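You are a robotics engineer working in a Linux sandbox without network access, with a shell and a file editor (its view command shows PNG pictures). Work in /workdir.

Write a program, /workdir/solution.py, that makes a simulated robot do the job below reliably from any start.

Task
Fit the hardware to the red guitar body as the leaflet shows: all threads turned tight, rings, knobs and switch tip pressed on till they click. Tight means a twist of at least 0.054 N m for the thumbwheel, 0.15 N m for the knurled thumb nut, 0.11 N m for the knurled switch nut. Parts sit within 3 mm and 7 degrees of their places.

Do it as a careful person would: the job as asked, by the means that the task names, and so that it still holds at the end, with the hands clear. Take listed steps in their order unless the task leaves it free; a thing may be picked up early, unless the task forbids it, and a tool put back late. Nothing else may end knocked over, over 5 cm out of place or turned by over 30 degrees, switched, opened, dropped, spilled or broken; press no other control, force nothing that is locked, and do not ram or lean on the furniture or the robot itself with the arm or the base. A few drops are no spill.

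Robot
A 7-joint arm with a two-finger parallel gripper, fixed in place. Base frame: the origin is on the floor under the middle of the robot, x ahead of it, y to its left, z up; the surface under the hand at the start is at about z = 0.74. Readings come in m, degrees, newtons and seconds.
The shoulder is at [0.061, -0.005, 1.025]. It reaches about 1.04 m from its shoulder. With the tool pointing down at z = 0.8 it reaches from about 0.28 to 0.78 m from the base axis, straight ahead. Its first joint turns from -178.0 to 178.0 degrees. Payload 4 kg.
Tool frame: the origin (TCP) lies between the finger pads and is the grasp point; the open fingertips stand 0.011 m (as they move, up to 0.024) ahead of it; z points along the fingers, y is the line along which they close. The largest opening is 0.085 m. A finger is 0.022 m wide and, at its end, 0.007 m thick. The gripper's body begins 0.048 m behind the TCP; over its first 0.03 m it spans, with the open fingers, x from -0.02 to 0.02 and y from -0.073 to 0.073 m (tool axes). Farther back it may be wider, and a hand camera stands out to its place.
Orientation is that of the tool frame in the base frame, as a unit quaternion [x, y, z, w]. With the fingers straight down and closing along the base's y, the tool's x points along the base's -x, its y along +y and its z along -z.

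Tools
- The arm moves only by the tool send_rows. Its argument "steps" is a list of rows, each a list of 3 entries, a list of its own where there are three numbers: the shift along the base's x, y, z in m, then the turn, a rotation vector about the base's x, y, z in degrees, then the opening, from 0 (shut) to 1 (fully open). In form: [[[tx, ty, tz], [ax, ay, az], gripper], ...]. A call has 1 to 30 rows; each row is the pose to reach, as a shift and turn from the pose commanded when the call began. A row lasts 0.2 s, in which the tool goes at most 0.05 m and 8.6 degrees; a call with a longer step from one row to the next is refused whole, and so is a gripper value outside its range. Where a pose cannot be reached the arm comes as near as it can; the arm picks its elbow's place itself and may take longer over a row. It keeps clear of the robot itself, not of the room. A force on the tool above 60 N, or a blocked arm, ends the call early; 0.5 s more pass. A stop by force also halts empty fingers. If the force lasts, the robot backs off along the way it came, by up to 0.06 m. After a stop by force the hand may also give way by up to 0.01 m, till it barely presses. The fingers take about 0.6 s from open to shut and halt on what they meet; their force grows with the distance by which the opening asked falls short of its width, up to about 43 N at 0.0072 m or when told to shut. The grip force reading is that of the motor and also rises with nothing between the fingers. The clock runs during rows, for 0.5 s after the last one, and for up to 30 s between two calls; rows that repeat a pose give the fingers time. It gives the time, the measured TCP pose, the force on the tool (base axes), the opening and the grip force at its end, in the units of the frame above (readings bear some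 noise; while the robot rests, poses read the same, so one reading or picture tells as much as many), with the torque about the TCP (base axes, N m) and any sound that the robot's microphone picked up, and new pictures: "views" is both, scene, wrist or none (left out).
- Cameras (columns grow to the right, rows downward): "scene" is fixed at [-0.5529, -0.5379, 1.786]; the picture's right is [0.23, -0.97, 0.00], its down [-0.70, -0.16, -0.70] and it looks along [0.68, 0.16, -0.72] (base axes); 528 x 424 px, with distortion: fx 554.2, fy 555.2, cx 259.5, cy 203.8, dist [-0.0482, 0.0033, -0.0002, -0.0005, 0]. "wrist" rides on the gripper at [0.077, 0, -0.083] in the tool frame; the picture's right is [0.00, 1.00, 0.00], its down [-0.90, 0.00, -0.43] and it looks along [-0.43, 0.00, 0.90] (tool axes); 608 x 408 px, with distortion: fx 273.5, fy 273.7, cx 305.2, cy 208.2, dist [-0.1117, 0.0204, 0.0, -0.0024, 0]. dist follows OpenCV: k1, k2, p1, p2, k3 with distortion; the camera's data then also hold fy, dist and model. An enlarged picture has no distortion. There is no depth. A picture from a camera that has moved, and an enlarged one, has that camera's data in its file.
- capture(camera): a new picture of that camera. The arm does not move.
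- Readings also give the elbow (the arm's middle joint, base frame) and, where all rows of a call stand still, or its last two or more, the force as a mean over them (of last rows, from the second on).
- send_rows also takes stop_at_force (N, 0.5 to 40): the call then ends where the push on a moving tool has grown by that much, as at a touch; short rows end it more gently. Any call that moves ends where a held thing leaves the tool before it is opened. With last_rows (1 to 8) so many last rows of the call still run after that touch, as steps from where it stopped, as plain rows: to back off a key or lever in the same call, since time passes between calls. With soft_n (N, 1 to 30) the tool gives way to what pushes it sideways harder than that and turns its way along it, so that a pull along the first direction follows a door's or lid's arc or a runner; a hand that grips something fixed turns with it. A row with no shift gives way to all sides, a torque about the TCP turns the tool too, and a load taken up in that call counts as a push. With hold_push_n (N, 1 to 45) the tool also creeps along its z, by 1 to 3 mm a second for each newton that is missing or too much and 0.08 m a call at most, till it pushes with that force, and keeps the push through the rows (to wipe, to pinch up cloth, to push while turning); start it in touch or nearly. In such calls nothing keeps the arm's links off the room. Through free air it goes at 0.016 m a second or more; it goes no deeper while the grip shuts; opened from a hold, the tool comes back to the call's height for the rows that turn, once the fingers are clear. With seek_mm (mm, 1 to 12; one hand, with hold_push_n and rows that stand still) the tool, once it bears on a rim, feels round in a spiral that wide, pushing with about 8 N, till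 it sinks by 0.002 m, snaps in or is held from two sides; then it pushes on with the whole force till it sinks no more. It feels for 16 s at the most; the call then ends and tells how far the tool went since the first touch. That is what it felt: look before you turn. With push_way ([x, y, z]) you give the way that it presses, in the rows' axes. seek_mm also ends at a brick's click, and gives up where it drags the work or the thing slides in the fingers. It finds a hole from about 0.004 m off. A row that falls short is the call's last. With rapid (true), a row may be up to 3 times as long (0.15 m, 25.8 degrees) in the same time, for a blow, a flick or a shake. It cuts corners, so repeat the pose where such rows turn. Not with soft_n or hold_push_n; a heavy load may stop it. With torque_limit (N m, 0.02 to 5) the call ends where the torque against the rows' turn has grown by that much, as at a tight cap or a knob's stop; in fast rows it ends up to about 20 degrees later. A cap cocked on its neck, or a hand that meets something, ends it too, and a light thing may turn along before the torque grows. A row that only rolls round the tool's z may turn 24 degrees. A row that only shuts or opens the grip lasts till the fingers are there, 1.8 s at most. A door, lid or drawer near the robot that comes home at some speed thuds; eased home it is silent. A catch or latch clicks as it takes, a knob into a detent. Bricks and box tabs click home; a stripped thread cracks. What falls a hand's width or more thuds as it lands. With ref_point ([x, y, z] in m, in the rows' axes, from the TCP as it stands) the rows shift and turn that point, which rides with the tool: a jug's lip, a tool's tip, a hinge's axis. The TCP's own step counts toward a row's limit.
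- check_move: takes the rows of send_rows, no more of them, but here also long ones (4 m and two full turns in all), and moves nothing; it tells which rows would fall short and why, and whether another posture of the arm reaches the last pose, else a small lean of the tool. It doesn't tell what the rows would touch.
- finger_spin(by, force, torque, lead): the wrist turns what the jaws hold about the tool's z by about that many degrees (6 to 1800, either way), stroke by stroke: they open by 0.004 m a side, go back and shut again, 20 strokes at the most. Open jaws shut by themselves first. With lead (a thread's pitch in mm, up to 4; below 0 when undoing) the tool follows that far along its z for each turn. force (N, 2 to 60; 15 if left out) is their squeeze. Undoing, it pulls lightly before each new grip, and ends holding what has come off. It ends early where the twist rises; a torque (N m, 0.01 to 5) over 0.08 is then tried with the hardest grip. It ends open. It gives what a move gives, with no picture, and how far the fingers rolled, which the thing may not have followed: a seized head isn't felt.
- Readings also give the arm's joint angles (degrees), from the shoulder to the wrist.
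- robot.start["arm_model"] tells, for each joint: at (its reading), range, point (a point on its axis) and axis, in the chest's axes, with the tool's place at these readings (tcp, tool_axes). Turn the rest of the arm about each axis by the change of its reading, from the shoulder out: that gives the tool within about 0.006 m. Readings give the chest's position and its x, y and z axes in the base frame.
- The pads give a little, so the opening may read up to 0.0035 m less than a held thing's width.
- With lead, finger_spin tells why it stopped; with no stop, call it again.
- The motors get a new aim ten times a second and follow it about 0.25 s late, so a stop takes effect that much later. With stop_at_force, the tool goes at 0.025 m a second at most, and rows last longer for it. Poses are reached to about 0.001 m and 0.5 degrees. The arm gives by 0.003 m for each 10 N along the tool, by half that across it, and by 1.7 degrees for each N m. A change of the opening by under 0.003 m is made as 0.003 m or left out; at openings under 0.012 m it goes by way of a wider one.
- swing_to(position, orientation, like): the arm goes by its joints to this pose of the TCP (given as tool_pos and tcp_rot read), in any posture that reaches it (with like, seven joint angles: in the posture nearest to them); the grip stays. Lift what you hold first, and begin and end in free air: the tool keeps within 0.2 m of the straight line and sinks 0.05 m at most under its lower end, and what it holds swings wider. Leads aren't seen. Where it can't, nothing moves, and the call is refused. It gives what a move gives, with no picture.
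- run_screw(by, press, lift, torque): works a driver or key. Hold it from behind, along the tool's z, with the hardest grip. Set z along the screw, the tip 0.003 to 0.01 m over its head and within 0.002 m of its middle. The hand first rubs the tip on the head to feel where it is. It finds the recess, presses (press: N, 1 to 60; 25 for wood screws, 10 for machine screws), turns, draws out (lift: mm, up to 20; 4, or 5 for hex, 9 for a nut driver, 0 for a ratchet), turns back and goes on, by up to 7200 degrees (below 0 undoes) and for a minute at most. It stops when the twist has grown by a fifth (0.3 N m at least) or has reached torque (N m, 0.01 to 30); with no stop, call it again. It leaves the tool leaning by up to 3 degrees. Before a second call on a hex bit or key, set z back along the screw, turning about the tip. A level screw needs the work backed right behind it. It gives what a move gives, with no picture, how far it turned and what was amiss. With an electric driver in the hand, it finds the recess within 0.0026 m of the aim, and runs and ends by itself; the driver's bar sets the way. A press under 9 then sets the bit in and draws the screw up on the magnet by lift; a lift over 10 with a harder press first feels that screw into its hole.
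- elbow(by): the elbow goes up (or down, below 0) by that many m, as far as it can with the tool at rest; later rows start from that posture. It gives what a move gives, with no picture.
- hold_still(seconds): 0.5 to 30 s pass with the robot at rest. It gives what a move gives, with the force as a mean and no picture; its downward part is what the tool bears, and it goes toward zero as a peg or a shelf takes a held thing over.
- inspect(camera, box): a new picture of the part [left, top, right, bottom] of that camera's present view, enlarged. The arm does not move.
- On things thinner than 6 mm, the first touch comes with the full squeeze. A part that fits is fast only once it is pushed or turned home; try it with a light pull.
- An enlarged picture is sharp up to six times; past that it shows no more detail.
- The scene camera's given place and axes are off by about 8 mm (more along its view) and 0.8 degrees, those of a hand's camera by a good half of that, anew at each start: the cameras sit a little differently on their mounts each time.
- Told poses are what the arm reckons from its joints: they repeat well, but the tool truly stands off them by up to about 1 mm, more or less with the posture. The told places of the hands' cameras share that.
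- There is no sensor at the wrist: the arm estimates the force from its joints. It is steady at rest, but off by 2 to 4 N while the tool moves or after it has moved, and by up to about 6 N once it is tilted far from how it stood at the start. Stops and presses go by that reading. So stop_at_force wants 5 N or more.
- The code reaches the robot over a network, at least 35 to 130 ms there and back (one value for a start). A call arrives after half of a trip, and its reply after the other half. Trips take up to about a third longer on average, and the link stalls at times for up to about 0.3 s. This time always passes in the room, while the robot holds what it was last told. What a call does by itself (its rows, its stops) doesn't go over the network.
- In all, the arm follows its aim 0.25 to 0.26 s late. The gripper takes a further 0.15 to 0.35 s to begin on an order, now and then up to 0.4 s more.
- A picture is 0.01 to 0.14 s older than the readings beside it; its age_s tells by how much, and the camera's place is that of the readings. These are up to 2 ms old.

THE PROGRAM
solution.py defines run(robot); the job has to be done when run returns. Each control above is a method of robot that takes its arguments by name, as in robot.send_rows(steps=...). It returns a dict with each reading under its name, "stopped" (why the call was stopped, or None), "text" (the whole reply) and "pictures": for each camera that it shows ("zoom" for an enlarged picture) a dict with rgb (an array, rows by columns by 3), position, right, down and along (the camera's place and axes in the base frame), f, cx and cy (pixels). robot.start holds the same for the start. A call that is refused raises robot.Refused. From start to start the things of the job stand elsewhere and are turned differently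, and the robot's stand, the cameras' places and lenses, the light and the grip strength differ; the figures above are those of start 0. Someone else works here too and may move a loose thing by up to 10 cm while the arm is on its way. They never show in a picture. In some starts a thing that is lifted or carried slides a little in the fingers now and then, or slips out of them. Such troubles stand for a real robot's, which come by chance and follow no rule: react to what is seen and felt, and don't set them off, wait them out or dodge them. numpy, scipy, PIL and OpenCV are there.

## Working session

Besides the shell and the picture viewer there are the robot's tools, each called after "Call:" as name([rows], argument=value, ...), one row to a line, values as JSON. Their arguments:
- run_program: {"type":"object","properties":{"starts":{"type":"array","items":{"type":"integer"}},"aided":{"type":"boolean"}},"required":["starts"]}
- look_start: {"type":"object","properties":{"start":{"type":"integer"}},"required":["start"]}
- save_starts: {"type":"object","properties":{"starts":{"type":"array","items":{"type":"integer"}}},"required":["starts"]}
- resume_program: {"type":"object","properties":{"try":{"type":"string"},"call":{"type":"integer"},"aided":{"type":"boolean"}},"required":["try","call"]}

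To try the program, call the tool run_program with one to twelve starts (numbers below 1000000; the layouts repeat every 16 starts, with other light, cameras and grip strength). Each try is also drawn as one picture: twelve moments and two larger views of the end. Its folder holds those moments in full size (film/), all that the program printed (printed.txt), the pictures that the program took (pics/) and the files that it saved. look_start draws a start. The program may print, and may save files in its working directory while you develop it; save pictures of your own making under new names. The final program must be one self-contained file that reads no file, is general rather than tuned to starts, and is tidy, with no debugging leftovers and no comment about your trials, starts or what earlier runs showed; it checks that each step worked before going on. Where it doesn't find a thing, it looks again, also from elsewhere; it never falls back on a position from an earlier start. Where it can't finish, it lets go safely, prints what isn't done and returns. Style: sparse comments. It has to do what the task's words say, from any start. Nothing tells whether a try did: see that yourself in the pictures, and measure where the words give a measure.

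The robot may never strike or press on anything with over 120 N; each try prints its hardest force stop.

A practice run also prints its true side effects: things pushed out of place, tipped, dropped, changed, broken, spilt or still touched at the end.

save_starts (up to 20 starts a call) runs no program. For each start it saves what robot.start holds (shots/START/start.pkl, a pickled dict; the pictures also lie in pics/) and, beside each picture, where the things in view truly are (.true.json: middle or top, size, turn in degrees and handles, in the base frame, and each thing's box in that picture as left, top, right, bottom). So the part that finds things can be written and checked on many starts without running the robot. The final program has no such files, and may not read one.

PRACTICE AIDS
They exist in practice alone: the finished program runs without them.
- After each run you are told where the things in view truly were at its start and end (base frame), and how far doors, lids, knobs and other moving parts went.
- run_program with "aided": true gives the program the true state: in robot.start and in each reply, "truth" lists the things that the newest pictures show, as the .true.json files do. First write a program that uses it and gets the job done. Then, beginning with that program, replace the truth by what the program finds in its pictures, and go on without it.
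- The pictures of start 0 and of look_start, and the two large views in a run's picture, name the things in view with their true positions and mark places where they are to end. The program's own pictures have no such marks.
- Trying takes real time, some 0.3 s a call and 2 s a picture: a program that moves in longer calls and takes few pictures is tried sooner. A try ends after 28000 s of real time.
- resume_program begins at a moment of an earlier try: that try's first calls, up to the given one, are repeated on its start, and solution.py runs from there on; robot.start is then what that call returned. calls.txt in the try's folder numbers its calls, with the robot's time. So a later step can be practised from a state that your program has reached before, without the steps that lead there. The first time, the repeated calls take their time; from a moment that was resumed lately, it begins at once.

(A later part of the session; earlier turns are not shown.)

```bash
cd /workdir; wc -l runs/041_start124/printed.txt; sed -n 460,680p runs/041_start124/printed.txt | cut -c1-220
```

```text
803 runs/041_start124/printed.txt
 [1081] sight_body [ 0.6 -0.3] sup 0.82 0.82
   #1085 send stop_a=7 p[-88.8   0.7  37.2] F[1.6 1.  0.3] w12.9 j=44,-4 row 15: touch 
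 [1085] insert foot [0.  0.7 2.8] rot[ 0.3 -0.3 -0.2]
loc 0.99  [1091] check_body [0. 0. 0.] rot[0. 0. 0.] seen [(0.99, '[-0.4 -0.4  7.6] rot[-0.2 -1.1  0. ]')]
 [1094] sits True [-0.3 -0.2  0.5] rot[1.1 1.4 0.1] sup 0.89
== done at call 1094 t=2231
===== switch tip (129, 92)
 [1094] hindrance None
 [1098] watch [373.6 -99.    4.5] rot[-28.3  86.8  28.3] sup 0.84
 [1099] approach switch tip final=False risk=0.0 cost=7.1 tilt=0 width=9 open=20 held=[-7.7  0.  19.8]
   #1101 send stop_a=8 p[381.  -96.4 -21.6] F[-0.6  0.8 -1. ] w20.0 j=65,2  
 [1103] grasp w=9.2 g=56
DROP switch tip [123.6 -50.3  81.1] t=2253 w=0
 [1106] set_aside FAILED sup [0.84, 0.84]
Setback: the arm was held up on its way (the held thing left the tool).
Also, the switch tip has slipped out of the fingers.
loc 0.99  [1111] check_body [0. 0. 0.] rot[0. 0. 0.] seen [(0.99, '[-0.3 -0.3  7.7] rot[-0.2 -1.1 -0. ]')]
   suspect n=20 top=1.00 score=0.66 at [147.7 -42.1   8.8] z.up=0.04
 [1124] hunt [147.7 -42.4   0. ] found []
 [1124] scan [123.6 -50.3   0. ] found []
   suspect n=20 top=1.00 score=0.65 at [147.5 -42.    8.1] z.up=0.05
 [1138] hunt [147.8 -42.4  70. ] found [('switch tip', '[156.2 -41.5   7.7] rot[ 122.8    3.  -128.7]', 0.65)]
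  FOUND score 0.65 tilt 87 no truth
 [1138] scan [123.6 -50.3  70. ] found [('switch tip', '[156.2 -41.5   7.7] rot[ 122.8    3.  -128.7]', 0.65)]
 [1138] hindrance None
 [1139] push_body False predicted [0. 0. 0.] rot[0. 0. 0.]
 [1139] approach FAILED sup [0.35, 0.65]
Setback: the switch tip cannot be gripped where it seems to lie.
loc 0.99  [1144] check_body [0. 0. 0.] rot[0. 0. 0.] seen [(0.99, '[-0.3 -0.2  7.6] rot[-0.2 -1.1 -0. ]')]
   suspect n=20 top=1.00 score=0.66 at [147.7 -41.9   9. ] z.up=0.04
 [1157] hunt [147.5 -42.    0. ] found []
 [1157] scan [147.5 -42.    0. ] found []
   suspect n=20 top=0.99 score=0.66 at [147.5 -41.9   8.6] z.up=0.05
 [1171] hunt [147.3 -42.1  70. ] found [('switch tip', '[156.2 -41.4   8.2] rot[ 122.9    3.  -128.6]', 0.6)]
  FOUND score 0.60 tilt 87 no truth
 [1171] scan [147.5 -42.   70. ] found [('switch tip', '[156.2 -41.4   8.2] rot[ 122.9    3.  -128.6]', 0.6)]
 [1171] hindrance None
 [1172] push_body False predicted [0. 0. 0.] rot[0. 0. 0.]
 [1172] approach FAILED sup [0.43, 0.65]
Setback: the switch tip cannot be gripped where it seems to lie.
loc 0.94  [1177] check_body [0. 0. 0.] rot[0. 0. 0.] seen [(0.94, '[-0.2 -0.6  7.2] rot[-0.1 -0.8 -0.2]')]
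   suspect n=20 top=1.02 score=0.67 at [147.7 -42.1   8.5] z.up=0.05
 [1190] hunt [147.5 -42.1   0. ] found []
 [1190] scan [147.5 -41.9   0. ] found []
   suspect n=20 top=0.99 score=0.66 at [147.8 -41.9   8.9] z.up=0.04
 [1204] hunt [147.4 -42.1  70. ] found []
 [1204] scan [147.5 -41.9  70. ] found []
   suspect n=20 top=1.01 score=0.68 at [147.8 -42.1   8.9] z.up=0.04
 [1218] hunt [148.1 -41.8 -70. ] found []
 [1218] scan [147.5 -41.9 -70. ] found []
   suspect n=20 top=1.03 score=0.68 at [147.5 -41.9   8.5] z.up=0.04
 [1227] hunt [147.5 -41.9   0. ] found []
   suspect n=7 top=0.80 score=0.53 at [147.6 -42.1   8.6] z.up=0.04
 [1236] hunt [110. -10.   0.] found []
   suspect n=20 top=1.01 score=0.66 at [147.7 -42.1   8.9] z.up=0.04
 [1249] hunt [148.5 -41.3   0. ] found []
 [1249] scan [ 80. -90.   0.] found []
 [1253] scan [ 80. 100.   0.] found []
 [1256] hunt [240. -10.   0.] found []
   suspect n=18 top=1.01 score=0.66 at [147.6 -41.8   8.4] z.up=0.04
 [1267] hunt [147.5 -41.9  70. ] found []
   suspect n=20 top=1.01 score=0.67 at [147.8 -41.9   8.9] z.up=0.04
 [1277] hunt [147.5 -41.9 -70. ] found []
 [1281] scan [310. -90.   0.] found []
 [1284] hunt [ 110. -140.    0.] found []
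 [1288] scan [310. 100.   0.] found []
   suspect n=20 top=0.77 score=0.39 at [ 244.1 -170.2   17.9] z.up=0.07
 [1297] hunt [ 240. -140.    0.] found []
 [1300] hunt [110. 120.   0.] found []
   suspect n=6 top=0.75 score=0.57 at [147.8 -42.1   8.9] z.up=0.04
 [1310] hunt [110. -10.  70.] found []
   suspect n=10 top=0.75 score=0.60 at [148.2 -42.    9.6] z.up=0.03
 [1320] hunt [110. -10. -70.] found []
 [1323] hunt [-20. -10.   0.] found []
 [1327] scan [-140.  -90.    0.] found []
 [1330] hunt [240. 120.   0.] found []
 [1334] scan [-140.  100.    0.] found []
 [1337] hunt [ -20. -140.    0.] found []
   suspect n=20 top=1.01 score=0.67 at [147.5 -42.    8.6] z.up=0.04
 [1351] hunt [148.1 -41.8  70. ] found []
 [1351] scan [ 80. -90.  70.] found []
   suspect n=20 top=0.99 score=0.67 at [147.8 -42.1   8.9] z.up=0.04
 [1366] hunt [149.  -41.4 -70. ] found []
 [1366] scan [ 80. -90. -70.] found []
 [1370] scan [310. 270.   0.] found []
 [1373] hunt [370. -10.   0.] found []
 [1376] hunt [-20. 120.   0.] found []
 [1379] hunt [ 370. -140.    0.] found []
 [1382] hunt [370. 120.   0.] found []
 [1386] scan [ 80. 100.  70.] found []
 [1391] scan [ 80. 100. -70.] found []
 [1394] hunt [-150.  -10.    0.] found []
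 [1398] scan [-360.  -90.    0.] found []
 [1402] hunt [240. 250.   0.] found []
 [1406] hunt [-150. -140.    0.] found []
 [1410] scan [-360.  100.    0.] found []
 [1414] hunt [240. -10.  70.] found []
 [1419] hunt [240. -10. -70.] found []
 [1423] hunt [-150.  120.    0.] found []
 [1427] scan [-360.  270.    0.] found []
 [1431] hunt [370. 250.   0.] found []
 [1435] hunt [-280.  -10.    0.] found []
 [1438] hunt [-280. -140.    0.] found []
 [1443] scan [310. -90.  70.] found []
 [1448] scan [310. -90. -70.] found []
 [1453] hunt [-280.  120.    0.] found []
 [1456] hunt [-280.  250.    0.] found []
 [1459] hunt [-410.  -10.    0.] found []
 [1462] hunt [-410. -140.    0.] found []
 [1465] hunt [-410.  120.    0.] found []
 [1469] hunt [ 110. -140.   70.] found []
 [1474] hunt [ 110. -140.  -70.] found []
 [1478] hunt [-410.  250.    0.] found []
 [1483] scan [310. 100.  70.] found []
 [1487] scan [310. 100. -70.] found []
   suspect n=20 top=0.65 score=0.40 at [ 251.7 -168.7   20.8] z.up=-0.50
 [1498] hunt [ 240. -140.   70.] found []
   suspect n=4 top=0.71 score=0.00 at [ 254.1 -166.4   22.4] z.up=-0.01
 [1508] hunt [ 240. -140.  -70.] found []
 [1511] hunt [110. 120.  70.] found []
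 [1515] hunt [110. 120. -70.] found []
 [1519] hunt [-20. -10.  70.] found []
 [1524] hunt [-20. -10. -70.] found []
 [1529] scan [-140.  -90.   70.] found []
 [1534] scan [-140.  -90.  -70.] found []
 [1538] hunt [240. 120.  70.] found []
 [1542] hunt [240. 120. -70.] found []
 [1547] scan [-140.  100.   70.] found []
 [1552] scan [-140.  100.  -70.] found []
 [1556] hunt [ -20. -140.   70.] found []
 [1560] hunt [ -20. -140.  -70.] found []
 [1565] scan [310. 270.  70.] found []
 [1569] scan [310. 270. -70.] found []
 [1572] hunt [370. -10.  70.] found []
 [1576] hunt [370. -10. -70.] found []
 [1580] hunt [-20. 120.  70.] found []
 [1585] hunt [-20. 120. -70.] found []
 [1589] hunt [ 370. -140.   70.] found []
 [1593] hunt [ 370. -140.  -70.] found []
 [1598] hunt [370. 120.  70.] found []
 [1602] hunt [370. 120. -70.] found []
 [1606] hunt [-150.  -10.   70.] found []
 [1611] hunt [-150.  -10.  -70.] found []
 [1616] scan [-360.  -90.   70.] found []
 [1621] scan [-360.  -90.  -70.] found []
 [1625] hunt [240. 250.  70.] found []
 [1628] hunt [240. 250. -70.] found []
 [1632] hunt [-150. -140.   70.] found []
 [1637] hunt [-150. -140.  -70.] found []
 [1642] scan [-360.  100.   70.] found []
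 [1648] scan [-360.  100.  -70.] found []
 [1652] hunt [-150.  120.   70.] found []
 [1656] hunt [-150.  120.  -70.] found []
 [1661] scan [-360.  270.   70.] found []
 [1666] scan [-360.  270.  -70.] found []
 [1670] hunt [370. 250.  70.] found []
 [1673] hunt [370. 250. -70.] found []
 [1677] hunt [-280.  -10.   70.] found []
 [1682] hunt [-280.  -10.  -70.] found []
 [1686] hunt [-280. -140.   70.] found []
 [1690] hunt [-280. -140.  -70.] found []
 [1694] hunt [-280.  120.   70.] found []
 [1698] hunt [-280.  120.  -70.] found []
 [1701] hunt [-280.  250.   70.] found []
 [1704] hunt [-280.  250.  -70.] found []
 [1708] hunt [-410.  -10.   70.] found []
 [1712] hunt [-410.  -10.  -70.] found []
 [1716] hunt [-410. -140.   70.] found []
 [1720] hunt [-410. -140.  -70.] found []
 [1724] hunt [-410.  120.   70.] found []
 [1728] hunt [-410.  120.  -70.] found []
 [1732] hunt [-410.  250.   70.] found []
 [1736] hunt [-410.  250.  -70.] found []
Setback: a switch tip is nowhere to be seen.
loc 0.99  [1742] check_body [0. 0. 0.] rot[0. 0. 0.] seen [(0.99, '[-0.3 -0.6  7.8] rot[-0.2 -1.1 -0. ]')]
 [1753] take_stock ['switch tip']
   suspect n=20 top=1.00 score=0.67 at [147.6 -41.9   8.6] z.up=0.04
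 [1766] hunt [147.3 -42.1   0. ] found [('switch tip', '[156.3 -41.4   8.2] rot[ 122.8    3.4 -128.4]', 0.67)]
  FOUND score 0.67 tilt 87 no truth
 [1766] scan [147.5 -41.9   0. ] found [('switch tip', '[156.3 -41.4   8.2] rot[ 122.8    3.4 -128.4]', 0.67)]
 [1766] hindrance None
 [1767] push_body False predicted [0. 0. 0.] rot[0. 0. 0.]
 [1767] approach FAILED sup [0.63, 0.66]
Setback: the switch tip cannot be gripped where it seems to lie.
loc 0.99  [1772] check_body [0. 0. 0.] rot[0. 0. 0.] seen [(0.99, '[-0.1 -0.3  7.6] rot[-0.1 -1.1 -0. ]')]
   suspect n=20 top=1.00 score=0.65 at [147.3 -41.9   8. ] z.up=0.05
 [1785] hunt [147.4 -42.    0. ] found []
 [1785] scan [147.6 -41.9   0. ] found []
   suspect n=20 top=0.98 score=0.66 at [147.7 -41.8   8.8] z.up=0.04
 [1799] hunt [147.4 -41.8  70. ] found [('switch tip', '[156.4 -41.4   8.5] rot[ 123.     3.  -128.5]', 0.6)]
  FOUND score 0.60 tilt 87 no truth
 [1799] scan [147.6 -41.9  70. ] found [('switch tip', '[156.4 -41.4   8.5] rot[ 123.     3.  -128.5]', 0.6)]
 [1799] hindrance None
 [1800] push_body False predicted [0. 0. 0.] rot[0. 0. 0.]
 [1800] approach FAILED sup [0.41, 0.65]
Setback: the switch tip cannot be gripped where it seems to lie.
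loc 0.93  [1805] check_body [0. 0. 0.] rot[0. 0. 0.] seen [(0.93, '[-0.3 -0.7  7.1] rot[-0.1 -0.7 -0.3]')]
   suspect n=20 top=0.99 score=0.65 at [147.5 -41.8   8.4] z.up=0.04
 [1818] hunt [147.5 -42.2   0. ] found []
 [1818] scan [147.7 -41.8   0. ] found []
   suspect n=20 top=0.99 score=0.67 at [147.6 -41.9   8.5] z.up=0.05
 [1832] hunt [147.3 -42.1  70. ] found []
 [1832] scan [147.7 -41.8  70. ] found []
   suspect n=20 top=1.00 score=0.67 at [147.8 -42.    8.9] z.up=0.04
 [1847] hunt [147.8 -41.9 -70. ] found []
 [1847] scan [147.7 -41.8 -70. ] found []
   suspect n=20 top=1.02 score=0.68 at [147.7 -42.    8.8] z.up=0.04
 [1856] hunt [147.7 -41.8   0. ] found []
   suspect n=9 top=0.75 score=0.00 at [147.5 -42.1   8.2] z.up=0.04
 [1865] hunt [110. -10.   0.] found []
   suspect n=20 top=1.01 score=0.67 at [147.7 -42.1   8.6] z.up=0.04
 [1878] hunt [148.4 -41.6   0. ] found []
 [1878] scan [ 80. -90.   0.] found []
 [1882] scan [ 80. 100.   0.] found []
 [1885] hunt [240. -10.   0.] found []
   suspect n=20 top=1.01 score=0.68 at [147.8 -42.    8.8] z.up=0.04
 [1896] hunt [147.7 -41.8  70. ] found []
   suspect n=20 top=1.03 score=0.69 at [147.8 -42.1   9. ] z.up=0.04
 [1907] hunt [147.7 -41.8 -70. ] found []
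 [1911] scan [310. -90.   0.] found []
 [1914] hunt [ 110. -140.    0.] found []
```

```bash
cd /workdir; ls runs/041_start124 runs/041_start124/film; cat dev/show.py; cat src/70_grips.py
```

```text
runs/041_start124:
calls.txt
film
film.png
log.pkl
pics
printed.txt
solution.py
state_1035.pkl
state_1055.pkl
state_1094.pkl
state_125.pkl
state_26.pkl
state_305.pkl
state_436.pkl
state_470.pkl
state_526.pkl
state_655.pkl
state_768.pkl
state_820.pkl
state_884.pkl
state_903.pkl
state_962.pkl
state_991.pkl

runs/041_start124/film:
00_0s.png
01_81s.png
02_182s.png
03_474s.png
04_808s.png
05_1105s.png
06_1517s.png
07_2080s.png
08_2702s.png
09_3321s.png
10_3879s.png
11_4412s.png
# usage: show.py cols scale run:call ...   -> v/a.png
exec(open('/workdir/dev/off.py').read())
cols,sc=int(sys.argv[1]),float(sys.argv[2]);ims=[];C={}
for a in sys.argv[3:]:
    r,cs=a.split(':');d=glob.glob(f'/workdir/runs/{r}')[0]
    if d not in C: C[d]={e['call']:e for e in loadrun(d)['log'] if 'pic' in e}
    for c in cs.split(','):
        c=int(c) if c!='last' else max(C[d]);k=min(C[d],key=lambda x:abs(x-c));im=np.ascontiguousarray(C[d][k]['view'].rgb).copy()
        cv2.putText(im,f'{r} {k}',(4,16),0,.55,(0,255,0),2);ims.append(im)
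sheet(ims,cols,'/workdir/v/a.png',sc)


# ---------------------------------------------------------------- grips

class Hold:
    """Two opposite faces to pinch (mm): their distance, top, and how far down the pads should and must reach.

    From a final hold the part can be fitted, with the fingers up to slant degrees off its axis.
    """

    def __init__(self, width, top, bite, least, way=None, at=(0, 0), final=True, slant=0):
        self.width, self.top, self.bite, self.least = np.multiply([width, top, bite, least], MM)
        self.way, self.at, self.final, self.slant = way, np.r_[at, 0] * MM, final, slant


def spread_along(width, top, bite, least, *offsets):
    return [Hold(width, top, bite, least, 0, (0, y), final=False) for y in (0, *offsets, *np.negative(offsets))]


HOLDS = {
    WHEEL: [Hold(18, 5, 5.5, 2.8)],
    THUMB_NUT: [Hold(21, 10, 7.5, 4)],
    SWITCH_NUT: [Hold(19, 6.5, 5.5, 3.5)],
    WASHER: [Hold(36, 2, 6, 1.4, slant=40)],
    KNOB: [Hold(25, 13, 10.5, 6)],
    TIP: [Hold(9.2, 13.6, 10, 7)],
    PAD: [Hold(37.5, 8, 6, 5, 0), Hold(69.5, 8, 6.5, 5, 90, final=False)] + spread_along(37.5, 8, 7, 5, 18),
    PICKUP: [Hold(38, 21.5, 8.2, 7, 0), Hold(70, 21.5, 16, 8, 90, final=False)] + spread_along(38, 21.5, 16, 8, 15),
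    RING: [Hold(48, 7, 5.5, 4.5, 0)] + spread_along(48, 7, 6, 3, 24)
    + [Hold(8.3, 7, 6, 3, 90, (0, y), final=False) for y in (-39.7, 39.7)],
    TAILPIECE: [Hold(18.4, 14.5, 12.5, 10, 0), Hold(58.2, 14.5, 6, 5, 90, final=False)]
    + spread_along(18.4, 14.5, 13, 9, 16),
    BRIDGE: [Hold(12, 10, 8, 5, 0)] + spread_along(12, 10, 9, 5, 20, 34),
    GUARD: [Hold(45.5, 2.5, 6, 1.8, 80, (22, -0.8), slant=40), Hold(45.5, 2.5, 6, 1.8, 85, (0, 2), final=False),
            Hold(41, 2.5, 6, 1.8, 85, (-20, 4), final=False)],
}
TUMBLED_HOLDS = {
    (TIP, 1): [Hold(9.2, 9, 8.5, 7, 90, (1, 0), slant=38), Hold(9.2, 9, 8.5, 7, 90, (-1, 0), final=False),
               Hold(17, 9, 8.5, 7, 0, final=False)],
    (RING, 2): spread_along(48, 7, 6, 3, 24),
    (TAILPIECE, 1): spread_along(14.5, 18.4, 13, 6, 16) + [Hold(58.2, 18.4, 14, 6, 90, (6, 0), final=False)]
    + [Hold(7.8, 18.4, 14, 9, 0, (-3.4, y), final=False) for y in (-43, 43)],
    (TAILPIECE, 2): spread_along(18.4, 14.5, 9, 5, 16, 30, 43),
    (BRIDGE, 1): spread_along(12, 11.9, 10, 5, 18, 36),
    (BRIDGE, 2): spread_along(12, 12.8, 9.5, 5, 18, 36),
}
LEANS = (0, 10, 20, 30, 38, 46, 54, 60, 64, -15, -30)
Grip = namedtuple("Grip", "tool held width opening bite risk cost final")


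def holds_of(part):
    kind, lies = part.kind, posture(part.pose)
    if (kind, lies) in TUMBLED_HOLDS:
        return TUMBLED_HOLDS[kind, lies]
    if lies == 0:
        return HOLDS[kind]
    width, length, height = kind.width / MM, kind.length / MM, kind.height / MM
    if lies == 2:
        return [Hold(length, height, height - 1.5, height / 2, 90 if kind.period else None, final=False)]
    x = np.clip(12 - height / 2, 1, height / 2 + 3)
    return [Hold(length, width, min(width - 1.5, width / 2 + 10), width / 2 + 2.5, 90, (at, 0), final=False)
            for at in (x, -x)]


def toppling(kind, held, lying):
    """The tool's pose from which a part too long for the jaws, if held by its +y end, falls into a posture."""
    for turn in (0, 180) if kind in (TAILPIECE, BRIDGE) else ():
        tool = kind.tipped(lying) @ inverse(held @ about(2, turn))
        if tool[2, 2] < -0.42 and carried(tool, 0.018 * UP)[1] > kind.length / 2 - 0.011:
            return tool


def regrips(kind, held, width):
    """How often a part so held must be laid down and taken again, a quarter turn each time."""
    points = np.vstack(hand_points(round(width, 3)))
    for count, lying in enumerate(kind.preferred):
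        tool = lying @ inverse(held)
        if tool[2, 2] < -0.42 and carried(tool, points)[:, 2].min() > 0.0005 - kind.fall(lying):
            return count + 1
        if toppling(kind, held, lying) is not None:
            return count + 1.2
    return len(kind.preferred)


def pinch(base, hold, yaw, lean, roll=0, slide=0.0):
    """The tool pose that puts the pads' lowest corners as far down the hold as they should go."""
    T = pointing((0, 0, 0), yaw, lean)
    slope = np.tan(np.radians(abs(lean) + 0.01))
    side = np.copysign(1, lean)
    corner = carried(T, [-0.011 * side, 0, fingertip(hold.width)])
    back = side * min(0.011 * np.cos(np.radians(lean)), 0.0015 * (1 / slope - slope))
    ahead = about(2, yaw)[:3, 0]
    T[:3, 3] = -corner - (back + slide) * ahead
    return base @ frame(hold.at + UP * (hold.top - hold.bite), rotation(ahead * np.radians(roll))) @ T


def stances(hold, outward, awkward):
    """Yaws and leans of the tool for a hold, with the skew, roll and slide that make a grip awkward."""
    if hold.way is None:
        yaws, skews, rolls = outward + np.arange(-150, 151, 5 if awkward else 10), [0], [0, 11, -11]
    else:
        yaws, skews, rolls = (hold.way + 90, hold.way - 90), [0, 13, -13, 25, -25, 35, -35], [0, 11, -11, 22, -22, 33, -33]
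    if not awkward:
        return product(yaws, LEANS, [0], [0], [0])
    rolls = rolls if hold.top > hold.width / 3 else [0]
    return [*product(yaws, LEANS, skews, rolls, [0]), *product(yaws, (0, 10), skews, rolls, (-0.007, 0.007))]


def grips(part, relief, hand, awkward=False):
    """The ways to take hold of a part where it lies, the best first; awkward ones only if there are no others."""
    kind, down = part.kind, about(0, 180)
    base = part.pose @ inverse(kind.postures[posture(part.pose)])
    outward = hand.bearing(part.middle)
    found = []
    for hold in holds_of(part):
        for yaw, lean, skew, roll, slide in stances(hold, outward - heading(base[:3, 0]), awkward):
            span = hold.width / np.cos(np.radians(skew)) + 0.022 * np.tan(np.radians(abs(skew)))
            span += hold.top * np.sin(np.radians(abs(roll)))
            tool = pinch(base, hold, yaw + skew, lean, roll, slide)
            if (span > FULL_OPENING - 0.005 or tilt_of(tool) > 65 or abs(tool[2, 1]) > (0.55 if awkward else 0.3)
                    or not hand.joints(lifted(tool, 0.01))):
                continue
            for gap, margin, penalty in ((0.011, 3, 0), (0.008, 2, 1), (0.005, 1, 3)):
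                opening = min(span + gap, FULL_OPENING)
                rise = max(0.0, relief.intrusion(tool, (hold.width, opening), margin) + 0.0004)
                bite = hold.bite - rise
                if bite >= hold.least and relief.gap(tool, opening) > (4 * margin - 2) * MM:
                    risk = penalty + 3 * awkward + 4 * (rise / max(hold.bite - hold.least, 0.002)) ** 2
                    # Upright pads ride up on an edge that they barely reach; their corners catch it.
                    ideal = abs(abs(lean) - 25) / 4 if bite < 0.0028 else tilt_of(tool) / 20
                    cost = (risk + ideal + rise / hold.bite + 8 * abs(tool[2, 1]) + (abs(skew) + abs(roll) / 2) / 6
                            + 40 * np.linalg.norm(hold.at) + 200 * abs(slide)
                            + abs(wrapped(heading(tool[:3, 0]) - outward)) / 120)
                    held = inverse(lifted(pinch(base, hold, yaw, lean, 0, slide), rise)) @ part.pose
                    held = down @ kind.plain(down @ held, (down @ held)[:3, 2] if part.sided else UP)
                    final = hold.final and not (skew or roll) and -held[2, 2] > np.cos(np.radians(hold.slant + 0.5))
                    cost += 0 if final else 7 * regrips(kind, held, hold.width)
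                    found.append(Grip(lifted(tool, rise), held, hold.width, opening, bite, risk, cost, final))
                    break
    if found or awkward:
        return sorted(found, key=lambda grip: grip.cost)
    return grips(part, relief, hand, awkward=True)


def free(tool, relief, hand):
    """Whether the shut hand has room at a pose."""
    return hand.joints(lifted(tool, 0.01)) and relief.intrusion(tool, [0]) < -0.001 and relief.gap(tool, 0) > 0.008


def drags(part, relief, floor, hand):
    """Tool poses with the shut fingertips on a part, and shifts that slide it toward open ground, the best first."""
    kind, points = part.kind, carried(part.pose, part.kind.inside)

    def overlap(shift):
        return np.sum(relief.heights(points + shift, 0) - points[:, 2] > 0.002)

    def crowding(shift):
        uneven = [np.abs(relief.heights(points + shift, margin) - floor).clip(0, 0.01).mean() for margin in (0, 7, 15, 25)]
        return np.dot(uneven, (3, 1, 1, 1))
    lengths = [0.011] if posture(part.pose) == 1 and not kind.period else [0.011, 0.022, 0.036]
    shifts = [np.r_[way, 0] for length in lengths for way in circle(2 * length, n=18)]
    shifts = [shift for shift in shifts if max(overlap(shift * s) for s in np.linspace(0.1, 1, 10)) <= overlap(0)]
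    top = part.middle + UP * (kind.postures[posture(part.pose)] @ kind.middle)[2, 3]
    dx, dy = np.add((6.5, 3), kind.width / MM / 4)
    tools = [pinch(level(top, hand.bearing(top) + yaw), Hold(0, 0, 0, 0, at=at), 0, lean) for lean, at, yaw in product(
        (0, 12, -12, 25, -25), product((0, dx, -dx), (0, dy, -dy)), sorted(range(-150, 151, 15), key=abs))]
    tools = [tool for tool in tools if free(tool, relief, hand)]
    for shift in sorted(shifts, key=crowding):
        for tool in tools:
            if all(free(frame(shift * s) @ tool, relief, hand) for s in (1, 0.67, 0.33)):
                yield tool, shift
                break


def pushers(spot, way, relief, hand):
    """Tool poses with the shut fingertips just short of a spot on the body's side."""
    for lean, yaw in product((0, 12, -12, 25, 38), sorted(range(-120, 121, 20), key=abs)):
        tool = pinch(level(spot - 0.016 * UP, hand.bearing(spot) + yaw), Hold(0, 0, 0, 0), 0, lean)
        ends = carried(tool, hand_points(0)[0]) - spot
        tool = frame(-way * (0.005 + (ends[ends[:, 2] < 0.002] @ way).max())) @ tool
        if free(tool, relief, hand):
            yield tool


def pushed(body, spot, way, length):
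    """Where the body comes to lie when a spot on its side is pushed."""
    centre, gyration = carried(body, [-0.05, 0, 0]), 0.13
    lever = np.cross(spot - centre, way)[2] / gyration
    shift = length / (1 + lever ** 2)
    return level(centre + shift * way, np.degrees(shift * lever / gyration)) @ frame(-centre) @ body
```

```bash
cd /workdir; cat src/85_handling.py
```

```text
# ---------------------------------------------------------------- picking up and setting down

TOPPLE_GAP = 0.024


class Handler(Bench):
    """Picks parts up and lays them down."""

    def watch(self, part):
        """Corrects a loose part's pose from a close look."""
        view = self.view_of(part.pose, part.kind)
        part.views = part.views[-2:] + [view]
        pose = fit_part(part.views, part.kind, part.pose, self.floor_under(part), 0.06)
        upright = frame(UP * part.kind.height / 2, pose[:3, :3].T)
        pose = refine([view], part.kind.shape, pose, (0.6, 0.6, 0.01, 0.01, 0.01, 0.01), upright)
        afloat = (len(part.views) < 3 and not part.kind.perch
                  and self.relief(part).depth(carried(pose, part.kind.inside), 3) < -0.003)
        if afloat or support([view], part.kind.shape, pose) < 0.5:
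            raise self.doubted(part, "is not where it was")
        part.pose = part.kind.plain(pose, part.pose[:3, 2])

    def study(self, part):
        """Looks from two sides at a part that may have slid askew on its rest."""
        if part.kind in (WHEEL, WASHER) and not part.views:
            for yaw in (-60, 60):
                self.travel(self.viewpoint(part.middle, 0.2, yaw, -5))
                self.watch(part)

    def best_grip(self, part):
        """The best grip that the arm can get to and that has not failed before."""
        def cost(grip):
            return grip.cost + 4 * sum(alike(grip.tool, T, 0.01, 15) for T in self.failed_grips)
        options = sorted(grips(part, self.relief(part), self.hand), key=cost)[:30]
        grip = next((grip for grip in options if self.can_enter(grip.tool)), None)
        if (grip is None or self.fumbles >= 3) and len(part.views) > 2:
            self.fumbles = 0
            if self.push_body(part) or self.drag(part):
                raise self.lost(part, "had to be given more room")
        if grip is None:
            raise self.doubted(part, "cannot be gripped where it seems to lie")
        return grip

    def can_enter(self, tool):
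        return self.hand.keeps_clear(self.hand.within_reach(tool @ frame(-0.045 * UP)), tool)

    def risk(self, part, *gone):
        return min((grip.risk for grip in grips(part, self.relief(part, *gone), self.hand)), default=99)

    def push_body(self, part):
        """Slides the body a little away from a part that lies close beside it; tells whether that was of use."""
        hand, body, (edge, ways) = self.hand, self.body, along(BODY_OUTLINE, 0, 3)
        corners = carried(inverse(body) @ part.pose, part.kind.corners)
        gaps = np.linalg.norm((edge[:, None] - corners)[..., :2], axis=2).min(1)
        if part.on_body or gaps.min() > 0.03:
            return False
        spot, way = carried(body, edge[gaps.argmin()]), body[:3, :3] @ np.cross(UP, ways[gaps.argmin()])
        others = [other for other in self.loose if other is not part and not other.on_body]
        ground, outcomes = Relief(self.table, self.leaflet, lifted(body, -0.1), [], others), [(self.risk(part), 0.0)]
        for length in (0.006, 0.012, 0.02, 0.03, 0.04):
            self.move_body(pushed(body, spot, way, length))
            if (ground.heights(carried(self.body, edge), 2).max() > TABLE_Z + 0.006
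                    or apart(self.body, lifted(self.table, BODY_HEIGHT)) > 0.035):
                break
            outcomes.append((self.risk(part) + 80 * length, length))
        self.move_body(body)
        length, tool = min(outcomes)[1], next(filter(self.can_enter, pushers(spot, way, self.relief(), hand)), None)
        if not length or tool is None:
            return False
        hand.order = 0.0
        self.travel(hand.within_reach(lifted(tool, 0.04)))
        if hand.lower(tool) < 0.003:
            hand.line(frame(way * (length + 0.008)) @ tool, 0.002, stop_at_force=25)
            self.move_body(pushed(body, spot, way, (hand.pose - tool)[:3, 3] @ way - 0.008))
            hand.line(frame(-0.005 * way) @ hand.pose)
        hand.line(hand.within_reach(lifted(hand.pose, 0.04)), 0.01)
        return True

    def drag(self, part):
        """Slides a part under the fingertips to where there is more room; tells whether there was a way."""
        hand = self.hand
        for tool, shift in islice(drags(part, self.relief(part), self.floor_under(part), hand), 8):
            if self.can_enter(tool):
                hand.order = 0.0
                self.travel(hand.within_reach(tool @ frame(-0.035 * UP)))
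                hand.settle(tool @ frame(-0.012 * UP))
                hand.line(tool @ frame(0.012 * UP), 0.001, stop_at_force=6)
                hand.send([hand.pose] * 4, hold_push_n=6, push_way=[0, 0, -1])
                hand.line(frame(shift) @ hand.pose, 0.002, hold_push_n=6, push_way=[0, 0, -1], stop_at_force=12)
                hand.line(hand.within_reach(hand.pose @ frame(-0.04 * UP)), 0.01)
                part.pose = frame(shift) @ part.pose
                return True
        return False

    def neighbour_to_move(self, part):
        """A loose part that is too close for a safe grip on this one, if there is any."""
        near = sorted((other for other in self.loose if other is not part and other.kind not in RESTS
                       and part.gap_to(other) < 0.04 and not part.lies_on(other)), key=part.gap_to)
        worry = self.risk(part) if near else 0
        if worry >= 2 and self.risk(part, *near) <= worry - 2:
            easier = [other for other in near if self.risk(other) < worry]
            return min(easier, key=lambda other: self.risk(part, other), default=None)

    def approach(self, part):
        """Comes close to a part, looking on the way, till the best grip holds good."""
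        hand = self.hand
        self.study(part)
        for looks in range(5):
            self.grip = self.best_grip(part)
            start = self.grip.tool @ frame(-0.045 * UP)
            if looks and alike(start, hand.pose, 0.008, 11.5):
                break
            hand.order = self.grip.opening
            self.travel(hand.within_reach(start))
            self.watch(part)
        return self.grip

    def grasp(self, part, grip):
        hand = self.hand
        hand.order = grip.opening
        self.fumbles += 1
        hand.line(grip.tool @ frame(-0.028 * UP), rest=2)
        hand.line(grip.tool, 0.003, stop_at_force=8)
        if apart(hand.pose, grip.tool) > 0.0025:
            hand.line(hand.pose @ frame(-0.02 * UP))
            raise self.lost(part, "has something in the fingers' way")
        if grip.bite < 0.0035 and hand.lower(lifted(grip.tool, -0.006)) > 0.0008:
            hand.line(lifted(hand.pose, fingertip(grip.width) - fingertip(grip.opening) - 0.0008))
        elif abs(hand.pose[2, 3] - grip.tool[2, 3]) > 0.0005:
            hand.line(grip.tool, 0.001, rest=2, stop_at_force=8)
        hand.open(max(0.0, grip.width - 0.009))
        if not -0.004 < hand.width - grip.width < 0.003:
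            raise self.lost(part, "was not gripped")
        self.loose.remove(part)
        miss = inverse(hand.pose) @ grip.tool
        part.pose, part.views = nudge(np.r_[miss[:3, 3], rotvec(miss)] * (1, 0, 1, 0, 1, 0)) @ grip.held, []
        self.held = part
        if hand.line(hand.within_reach(lifted(hand.pose, 0.016)), 0.004, stop_at_force=15):
            raise self.lost(part, "did not come up")
        self.feel_hold()
        self.fumbles, self.doubts = 0, []

    @property
    def slipped(self):
        return self.held and self.hand.width < min(self.hand.order + 0.002, self.grip.width - 0.004)

    def feel_hold(self):
        if self.slipped:
            raise self.lost(self.held, "has slipped out of the fingers")

    def spoiled(self, why):
        """Marks the grip as one to be changed, and gives the setback to raise."""
        self.grip = self.grip._replace(final=False)
        return Setback(f"the {self.held.kind.name} {why}")

    def upside_down(self):
        """Marks the held part as one to be turned over, and gives the setback to raise."""
        part = self.held
        part.pose, part.sided = part.kind.turned_over(part.pose), True
        return self.spoiled("does not catch, so it is taken to be upside down")

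    def check_hold(self):
        """Measures how the part sits between the fingers: as it was taken, or sunk, or shifted in any way."""
        self.feel_hold()
        part, shape = self.held, self.held.kind.shape
        view = self.view_of(self.hand.pose @ part.pose, part.kind, 0.006)
        axes = frame(UP * part.kind.height / 2, part.pose[:3, :3].T)
        guesses = [((0.5, 0.3, 0.01, 0.01, 0.01, 0.5), 0.1)]
        if tilt_of(part.pose) < 10:
            guesses += [((0.2, 0.3, 2, 0.01, 0.01, 0.5), 0.03), ((2, 0.3, 2, 2, 6, 2), 0.0)]
        fits = []
        for spread, odds in guesses:
            fit = refine([view], shape, view.tool @ part.pose, spread, axes)
            score, held = support([view], shape, fit), inverse(view.tool) @ fit
            if score > 0.5:
                fits.append((score + odds - 0.1 * max(0.0, abs(held[0, 3] - part.pose[0, 3]) / MM - 0.6), held))
        if not fits:
            raise self.spoiled("sits askew in the fingers")
        part.pose = max(fits, key=lambda fit: fit[0])[1]

    def let_go(self, gap=0.008, back=0.03):
        hand = self.hand
        self.held = None
        hand.open(min(hand.width + gap, FULL_OPENING))
        hand.line(hand.within_reach(hand.pose @ frame(-back * UP)), 0.01)

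    def strain(self, relief, tool, gap):
        """How awkward it is to let go at a pose, and by how much the fingers must stay above it."""
        hand = self.hand
        joints = hand.joints(lifted(tool, 0.035)) and hand.joints(tool)
        if not joints or relief.gap(tool, hand.width + gap, self.load) < 0.01:
            return np.inf, 0.0
        rise = max(0.0, relief.intrusion(tool, (hand.width, hand.width + gap), 2))
        return rise / 0.002 + abs(joints[6]) / 70 + abs(joints[4]) / 90, rise

    def resting_places(self, lying, surface, patches, margin):
        """Free poses for the held part on patches of a surface, the easiest first."""
        part, relief, places = self.held, self.relief(), []
        footprint = part.kind.inside * (1.1, 1.1, 1)
        for at, yaw in product(patches, range(0, 360, 15)):
            pose = surface @ level(np.r_[at, 0] * MM, yaw) @ lying
            under, tool = carried(pose, footprint), pose @ inverse(part.pose)
            flat = np.abs(np.r_[relief.heights(under, 0), relief.heights(under, margin)] - surface[2, 3]).max() < MM
            if flat and all(part.at(pose).gap_to(other) > gap for other, gap in part.hinders):
                cost, rise = self.strain(relief, tool, 0.012)
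                if cost < np.inf and rise < part.kind.fall(lying) and tool[2, 2] < -0.4:
                    places.append((cost, pose, rise))
        return [place[1:] for place in sorted(places, key=lambda place: place[0])]

    def brinks(self, lying):
        """Tool poses that let the held part fall into a posture on the body, the lower finger beyond the edge."""
        kind, relief, places = self.held.kind, self.relief(), []
        tool = toppling(kind, self.held.pose, lying)
        if tool is None:
            return []
        room = grid(np.linspace(-0.022, 0.022, 9), np.linspace(-0.008 - kind.length / 2, kind.length / 2, 23))
        for (point, way), turn, inset in product(zip(*along(BODY_OUTLINE, 0, 12)), (-15, 0, 15), (0.021, 0.016)):
            place = self.body @ level(point, heading(-way) + turn) @ frame([0, -inset, 0])
            heights = relief.heights(carried(place, room), 0) - self.body[2, 3]
            if heights.max() < MM and heights[room[..., 1] < 0.008].min() > -MM:
                cost, rise = self.strain(relief, place @ tool, TOPPLE_GAP)
                if cost < np.inf and rise == 0:
                    places.append((cost - 100 * inset + abs(turn) / 30, place @ tool))
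        return [tool for _, tool in sorted(places, key=lambda place: place[0])]

    def lay(self, tool, height, gap):
        """Lowers the held part till it touches, or to a height above a pose, and lets go."""
        self.travel(lifted(tool, height + 0.014))
        self.feel_hold()
        self.hand.lower(lifted(tool, height))
        self.let_go(gap)

    def set_aside(self):
        """Lays the held part down, the right way up if it can be, where it can be taken in a better grip."""
        part, relief = self.held, self.relief()
        grounds = [(self.body, FREE_PATCHES, 4), (self.table, TABLE_PATCHES, 13)][::-1 if part.hinders else 1]
        grounds.append((self.table, TABLE_PATCHES, 4))
        for turns_left, lying in enumerate(part.kind.preferred):
            places = next(filter(None, (self.resting_places(lying, *ground) for ground in grounds)), None)
            if places:
                break
            for tool in self.brinks(lying)[:10]:
                if self.hand.keeps_clear(lifted(tool, 0.012)):
                    self.lay(tool, -0.003, TOPPLE_GAP)
                    self.last_seen = carried(tool, part.middle)
                    return self.search(part.kind)
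        else:
            raise Setback(f"there is no place to lay the {part.kind.name} down")

        def prospects(place):
            return sum(grip.cost < 6 + 7 * turns_left for grip in grips(part.at(place[0]), relief, self.hand))
        pose, rise = next((place for need in ((4, 1) if turns_left else (1,)) for place in places[:40]
                           if prospects(place) >= need), places[0])
        self.lay(pose @ inverse(part.pose), rise - 0.001, 0.01)
        part.pose, part.hinders = pose, []
        self.loose.append(part)
```

```bash
cd /workdir; cat src/87_fitting.py src/90_run.py
```

```text
# ---------------------------------------------------------------- the job

# The fingers turn a nut by sweep degrees a stroke, their tips so many mm above the body and offset from its axis.
Stroke = namedtuple("Stroke", "tips offset sweep")
Thread = namedtuple("Thread", "turns torque first last")
WHEEL_THREAD = Thread(3, 0.14, Stroke(1.8, 0, 210), Stroke(1.8, 0, 210))
SWITCH_THREAD = Thread(6, 0.2, Stroke(3.5, 0, 210), Stroke(3.5, 0, 210))
STUD_THREAD = Thread(6, 0.25, Stroke(18.2, 0, 210), Stroke(12.5, 3, 34))


class Job:
    """A part's place on the body; heights (mm) of the fitting's top, and of the part's foot when put on and when home."""

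    def __init__(self, name, kind, at, entry, rest, home, thread=None):
        self.name, self.kind, self.at, self.thread = name, kind, at, thread
        self.seat, self.depth, self.play = level(np.r_[at, home] * MM), (entry - home) * MM, (rest - home) * MM
        self.press = rest > home and not thread


JOBS = ([Job("thumbwheel", WHEEL, at, 19.1, 5.4, 3.1, WHEEL_THREAD) for at in POSTS]
        + [Job("switch washer", WASHER, SWITCH, 21, 0, 0), Job("tailpiece", TAILPIECE, (-133, 0), 21.1, 2.1, 2.1),
           Job("switch nut", SWITCH_NUT, SWITCH, 21, 8.1, 2, SWITCH_THREAD)]
        + [Job("thumb nut", THUMB_NUT, at, 21.1, 17.7, 10, STUD_THREAD) for at in STUDS]
        + [Job("pad", PAD, at, 0, -20, -20) for at in CAVITIES]
        + [Job(f"{colour} pickup", PICKUP, at, 0, -12, -12) for colour, at in zip(("black", "silver"), CAVITIES)]
        + [Job("ring", RING, at, 10, 1.6, 0) for at in CAVITIES]
        + [Job("pickguard", GUARD, (48.8, -73.3), 13.2, 7, 7), Job("bridge", BRIDGE, (-89, 0), 19.1, 8.1, 8.1),
           Job("switch tip", TIP, SWITCH, 21, 13.5, 12)]
        + [Job(f"{colour} knob", KNOB, at, 12.2, 3.8, 2.3) for colour, at in zip(("black", "black", "gold", "gold"), POTS)])


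class Fitter(Handler):
    """Fits the parts one by one."""

    def choose(self, job):
        """The easiest part to take among those that suit; the dark ones of a kind are fitted first."""
        while job.kind in self.missing:
            self.search(job.kind)
        wanted = sum(other.name == job.name for other in JOBS[len(self.fitted):])
        parts = sorted((part for part in self.loose if part.kind is job.kind), key=lambda part: part.colour[0])
        for part in parts:
            if apart(part.pose, self.body @ job.seat) < job.kind.radius + job.depth:
                return part
        return min(parts[:wanted], key=lambda part: -5 * part.on_body + min(
            (grip.cost for grip in grips(part, self.relief(part), self.hand)), default=99))

    def hindrance(self, part, place):
        """A loose part that must be moved before this one can be taken and brought to its place."""
        for other in self.loose:
            if other is not part and other.on_body and other.gap_to(place) < 0.022:
                return other
        self.study(part)
        return self.neighbour_to_move(part)

    def seat_under(self, job, part):
        """The job's seat, turned as the part is, if the part already lies on its fitting."""
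        seat, corners = self.body @ job.seat, job.kind.corners
        turn = heading((inverse(seat) @ part.pose)[:3, 0])
        seat = seat @ about(2, turn - wrapped(turn, job.kind.period) if job.kind.period else turn)
        off = carried(inverse(seat) @ part.pose, corners) - corners
        sunk = job.kind is PAD and np.abs(off[:, :2]).max() < 0.008 and part.middle[2] < self.body[2, 3]
        if sunk or np.abs(off[:, :2]).max() < 0.0018 and off[:, 2].max() < job.play + 0.0025:
            return seat

    def put_on(self, job):
        """Gets a suitable part onto its fitting, changing the grip as need be; tells whether it was not there yet."""
        for _ in range(10):
            if not self.held:
                part = self.choose(job)
                seat = self.seat_under(job, part)
                self.returns += seat is not None
                if seat is not None and (self.returns % 2 or not job.play):
                    self.loose.remove(part)
                    self.placed, part.pose = part, seat
                    return False
                place = Part(job.kind, self.body @ job.seat)
                target = self.hindrance(part, place) or part
                target.hinders = [] if target is part else [(part, 0.045), (place, 0.026)]
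                self.grasp(target, self.approach(target))
                part.views = []
                if seat is not None and target is part and job.kind.reversible:
                    raise self.upside_down()
            if self.grip.final and not self.held.hinders:
                seat = self.insert(job)
                if job.press and tilt_of(self.hand.pose) < 10:
                    self.hand.press(job.play + 0.0006)
                self.placed = Part(job.kind, seat)
                self.let_go(0.007)
                return True
            self.failed_grips.append(self.grip.tool)
            self.set_aside()
        raise Setback(f"the {job.name} cannot be taken upright")

    def sight_body(self, at):
        """The body's pose as the fittings near a place show it from here."""
        def near(p):
            return np.hypot(*np.subtract(p, at)) < 60
        solids = sum((FITTINGS[place] for place in FITTINGS if near(place)), [])
        solids += [Solid(circle(job.kind.width / MM, *job.at), *(job.seat[2, 3] + np.r_[0, job.kind.height]) / MM)
                   for job in JOBS[:len(self.fitted)] if job.thread and near(job.at)]
        shape = Shape(solids, [rim for place, rim in RIMS.items() if near(place)])
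        points = np.vstack([solid.corners for solid in shape.solids] + [p for p, _ in shape.marks])
        view = self.look(carried(self.body, padded(points, 0.006)))
        view.screens.append((self.held.kind.shape, view.tool @ self.held.pose))
        fits = [refine([view], shape, self.body, (doubt, doubt, 0.01, 0.01, 0.01, 0.01), frame(np.r_[at, 0] * MM))
                for doubt in (0.6, 2.5)]
        score, body = max(((support([view], shape, fit) - 0.15 * i, fit) for i, fit in enumerate(fits)),
                          key=lambda fit: fit[0])
        if score > 0.55 and apart(body, self.body) > 0.0012:
            self.move_body(body)
        return body if score > 0.45 else self.body

    def insert(self, job):
        """Lowers the held part onto its fitting as far as it or the fingers will go; gives its seat."""
        hand, relief, part = self.hand, self.relief(), self.held

        def tool(body, turn, height=0.0):
            return lifted(body @ job.seat @ about(2, turn) @ inverse(part.pose), height)
        cost, turn = min((self.strain(relief, tool(self.body, turn), 0.008)[0], turn)
                         for turn in range(0, 360, job.kind.period or 10))
        if cost == np.inf:
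            raise self.spoiled("cannot be brought to its place in this grip")
        above = tool(self.body, turn, job.depth + 0.014)
        aside = (-0.02, 0, 0) if job.kind.radius < 0.015 else (-0.03, job.kind.width / 2 + 0.018, 0)
        aside = frame(carried(level((0, 0, 0), heading(above[:3, 0])), aside)) @ above
        headroom = max(self.headroom(relief, T) for T in hand.path([aside, above]))
        self.travel(lifted(aside, headroom))
        self.check_hold()
        body, relief = self.sight_body(job.at), self.relief()
        hand.line(tool(body, turn, job.depth + 0.014 + headroom))
        hand.settle(tool(body, turn, job.depth + 0.002))
        rise = max(-0.001, relief.intrusion(tool(body, turn), (hand.width, hand.width + 0.006)) + 0.0008)
        stop = max(rise, job.play)
        enough = stop + np.clip((job.depth - stop) / 2, 0.002, 0.003)
        self.feel_hold()
        hand.clicked = False
        height = rise + hand.lower(tool(body, turn, rise))
        for _ in range(3):
            if height > enough and job.kind is not PAD:
                hand.seek()
                height = rise + hand.pose[2, 3] - tool(body, turn, rise)[2, 3]
        self.feel_hold()
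        slid_through = job.thread and height < 0.3 * job.play
        if job.kind is PAD or height < enough and not slid_through:
            return body @ job.seat @ about(2, turn)
        hand.line(tool(body, turn, job.depth + 0.01), 0.005)
        if slid_through:
            raise self.upside_down()
        part.misses += 1
        raise Setback(f"the {job.name} did not go on") if part.misses % 2 else self.spoiled("does not go on")

    def wring(self, job, tool):
        """Whether the nut bears its torque."""
        hand = self.hand
        hand.settle(tool)
        outcome = hand.ask("finger_spin", by=14, torque=job.thread.torque, lead=0.05)
        hand.open(hand.order)
        return "rose to the torque" in str(outcome)

    def tighten(self, job, fresh):
        """Runs a nut down its thread in long strokes, then with the fingers deep beside it till it is tight."""
        hand, across = self.hand, self.body[:3, 1]
        turns, _, first, last = job.thread
        wide, shut = job.kind.width + 0.007, job.kind.width - 0.003

        def tool(stroke, turn):
            axis = np.r_[self.placed.pose[:2, 3], self.body[2, 3] + stroke.tips * MM + fingertip(job.kind.width)]
            return level(axis, turn) @ pointing(across * np.copysign(stroke.offset * MM, job.at[1]), heading(across))

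        def turning(stroke, turn):
            now = wrapped(heading(hand.pose[:3, 0]) - heading(across))
            return [tool(stroke, a) for a in np.linspace(now, turn, 3 + int(abs(turn - now) / (8 if stroke.offset else 23)))]

        def twist(stroke, **limit):
            hand.roll(turning(stroke, stroke.sweep / 2), wide)
            return hand.roll(turning(stroke, -stroke.sweep / 2), shut, **limit)

        def get_round(stroke):
            hand.order = wide
            self.travel(lifted(tool(stroke, 0), 0.025))
            hand.settle(lifted(tool(stroke, 0), 0.019))
            return hand.lower(tool(stroke, 0)) < 0.002
        left, tight = 360 * turns, False
        if not get_round(first if fresh else last):
            return False
        if fresh:
            for _ in range(int(0.8 * left / first.sweep)):
                twist(first)
                left -= first.sweep
            if first != last:
                hand.roll(turning(first, 0), wide)
                if not get_round(last):
                    return False
        for count in range(360 * turns // last.sweep + 15):
            if twist(last, torque_limit=0.33) or count >= left // last.sweep:
                turn = 6 + (10 if last.offset else 15) * (1 - count % 3)
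                hand.roll(turning(last, turn), wide)
                tight = all(self.wring(job, tool(last, turn)) for _ in range(2))
                if tight:
                    break
        hand.line(lifted(hand.pose, 0.035), 0.01)
        hand.ask("elbow", by=0.2)
        return tight

    def touch(self, job, seat):
        """Sets the fingertips on a placed part; gives the tool's pose where it would be seated."""
        hand = self.hand
        hand.order = (PICKUP.width + 0.005) * (job.kind is RING)
        tool = pointing(carried(seat, UP * job.kind.height) + UP * fingertip(hand.order), heading(self.body[:3, 1]))
        above = lifted(tool, max(0.025, job.depth + 0.008))
        self.travel(above)
        hand.settle(lifted(above, -0.006))
        hand.lower(lifted(tool, -0.004))
        return tool

    def press(self, job, seat):
        """Presses a part home with the fingertips."""
        hand, tool = self.hand, self.touch(job, seat)
        if job.kind is RING:
            hand.open(PICKUP.width + 0.0015)
        hand.press(0.01)
        if job.kind is RING:
            hand.open(PICKUP.width + 0.005)
        hand.line(lifted(tool, 0.035), 0.01)

    def tamp(self, job, seat):
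        """Whether a pad is felt on its cavity's floor, after pushes on its middle and its ends if need be."""
        hand = self.hand
        for y in (0, -0.022, 0.022, 0):
            tool = self.touch(job, seat @ frame([0, y, 0]))
            if hand.pose[2, 3] > tool[2, 3] + 0.0012:
                hand.lower(lifted(tool, -0.004), 15)
            error = hand.pose[2, 3] - tool[2, 3]
            hand.line(lifted(tool, 0.045), 0.01)
            if y == 0 and not 0.002 < error < job.depth - 0.003:
                return abs(error) < 0.002
        return False

    def sits(self, job, leeway=0.0):
        """Whether the placed part is seen on its seat, or at most leeway above it."""
        for yaw in (0, 50, -50):
            if yaw > 0:
                self.check_body()
            seat = self.placed.pose
            if yaw:
                self.travel(self.viewpoint(seat[:3, 3], 0.19, yaw, 0))
            view = self.view_of(seat, job.kind, 0.012)
            view.screens.append((CAVITY_WALLS, self.body))
            pose = refine([view], job.kind.shape, lifted(seat, leeway / 2), (0.4, 0.4, 2.5, 1, 1, 0.5))
            x, y, z = carried(inverse(seat), pose[:3, 3])
            if (support([view], job.kind.shape, pose) > 0.6 and np.hypot(x, y) < 0.0025
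                    and -0.003 < z < leeway + 0.0025 and tilt_of(pose) < 5):
                return True
        return False

    def fit(self, job):
        hand = self.hand
        fresh = not self.placed and self.put_on(job)
        part, seen = self.placed, bool(self.placed.views)
        for _ in range(2):
            if job.press and not hand.clicked and (seen or self.sits(job, 0.005)):
                self.press(job, part.pose)
        fast = self.tighten(job, fresh) if job.thread else hand.clicked or not job.press
        if fast and job.kind is THUMB_NUT:
            self.check_body()
        done = fast and (self.tamp(job, part.pose) if job.kind is PAD else seen or self.sits(job))
        self.placed = None
        if not done:
            raise self.lost(part, "is not in its place" if fast else "is not fast")
        self.fitted.append(part)
        hand.clicked, self.failed_grips, self.returns = False, [], 0

    def recover(self):
        """Comes free after a setback."""
        hand = self.hand
        if self.grip:
            self.failed_grips.append(self.grip.tool)
        hand.unload()
        if self.slipped:
            print(f"Also, {self.lost(self.held, 'has slipped out of the fingers')}.")
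        if self.held:
            hand.line(hand.within_reach(lifted(hand.pose, 0.01)), 0.01)
        else:
            self.let_go()
        if hand.flipped:
            hand.unflip()
        if self.loose and not self.held:
            self.check_body()

    def persist(self, step, *arguments):
        """Repeats a step after setbacks, now and then taking stock of the whole bench."""
        for attempt in range(40):
            self.mind_time()
            try:
                if attempt:
                    self.recover()
                if attempt % 5 == 4 and self.loose and not (self.held or self.placed):
                    self.take_stock()
                return step(*arguments)
            except Setback as setback:
                print(f"Setback: {setback}.")
        raise Defeat("too many setbacks in a row")

    def withdraw(self):
        """Lays down what is still held and takes the hand away."""
        hand = self.hand
        if self.held:
            try:
                self.set_aside()
            except Setback:
                hand.line(lifted(hand.pose, -0.15), 0.005, stop_at_force=7)
                self.let_go()
        hand.line(hand.within_reach(lifted(hand.pose, 0.08)))


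def run(robot):
    fitter = Fitter(robot)
    try:
        fitter.persist(fitter.find_body)
        fitter.persist(fitter.survey)
        for job in JOBS:
            fitter.persist(fitter.fit, job)
    except (Defeat, Setback) as trouble:
        print(f"Giving up: {trouble}.")
    try:
        fitter.withdraw()
    except (Defeat, Setback) as trouble:
        print(f"The hand could not be withdrawn: {trouble}.")
    left = JOBS[len(fitter.fitted):]
    print("Not fitted: " + ", ".join(job.name for job in left) if left else "All the hardware is fitted.")
```

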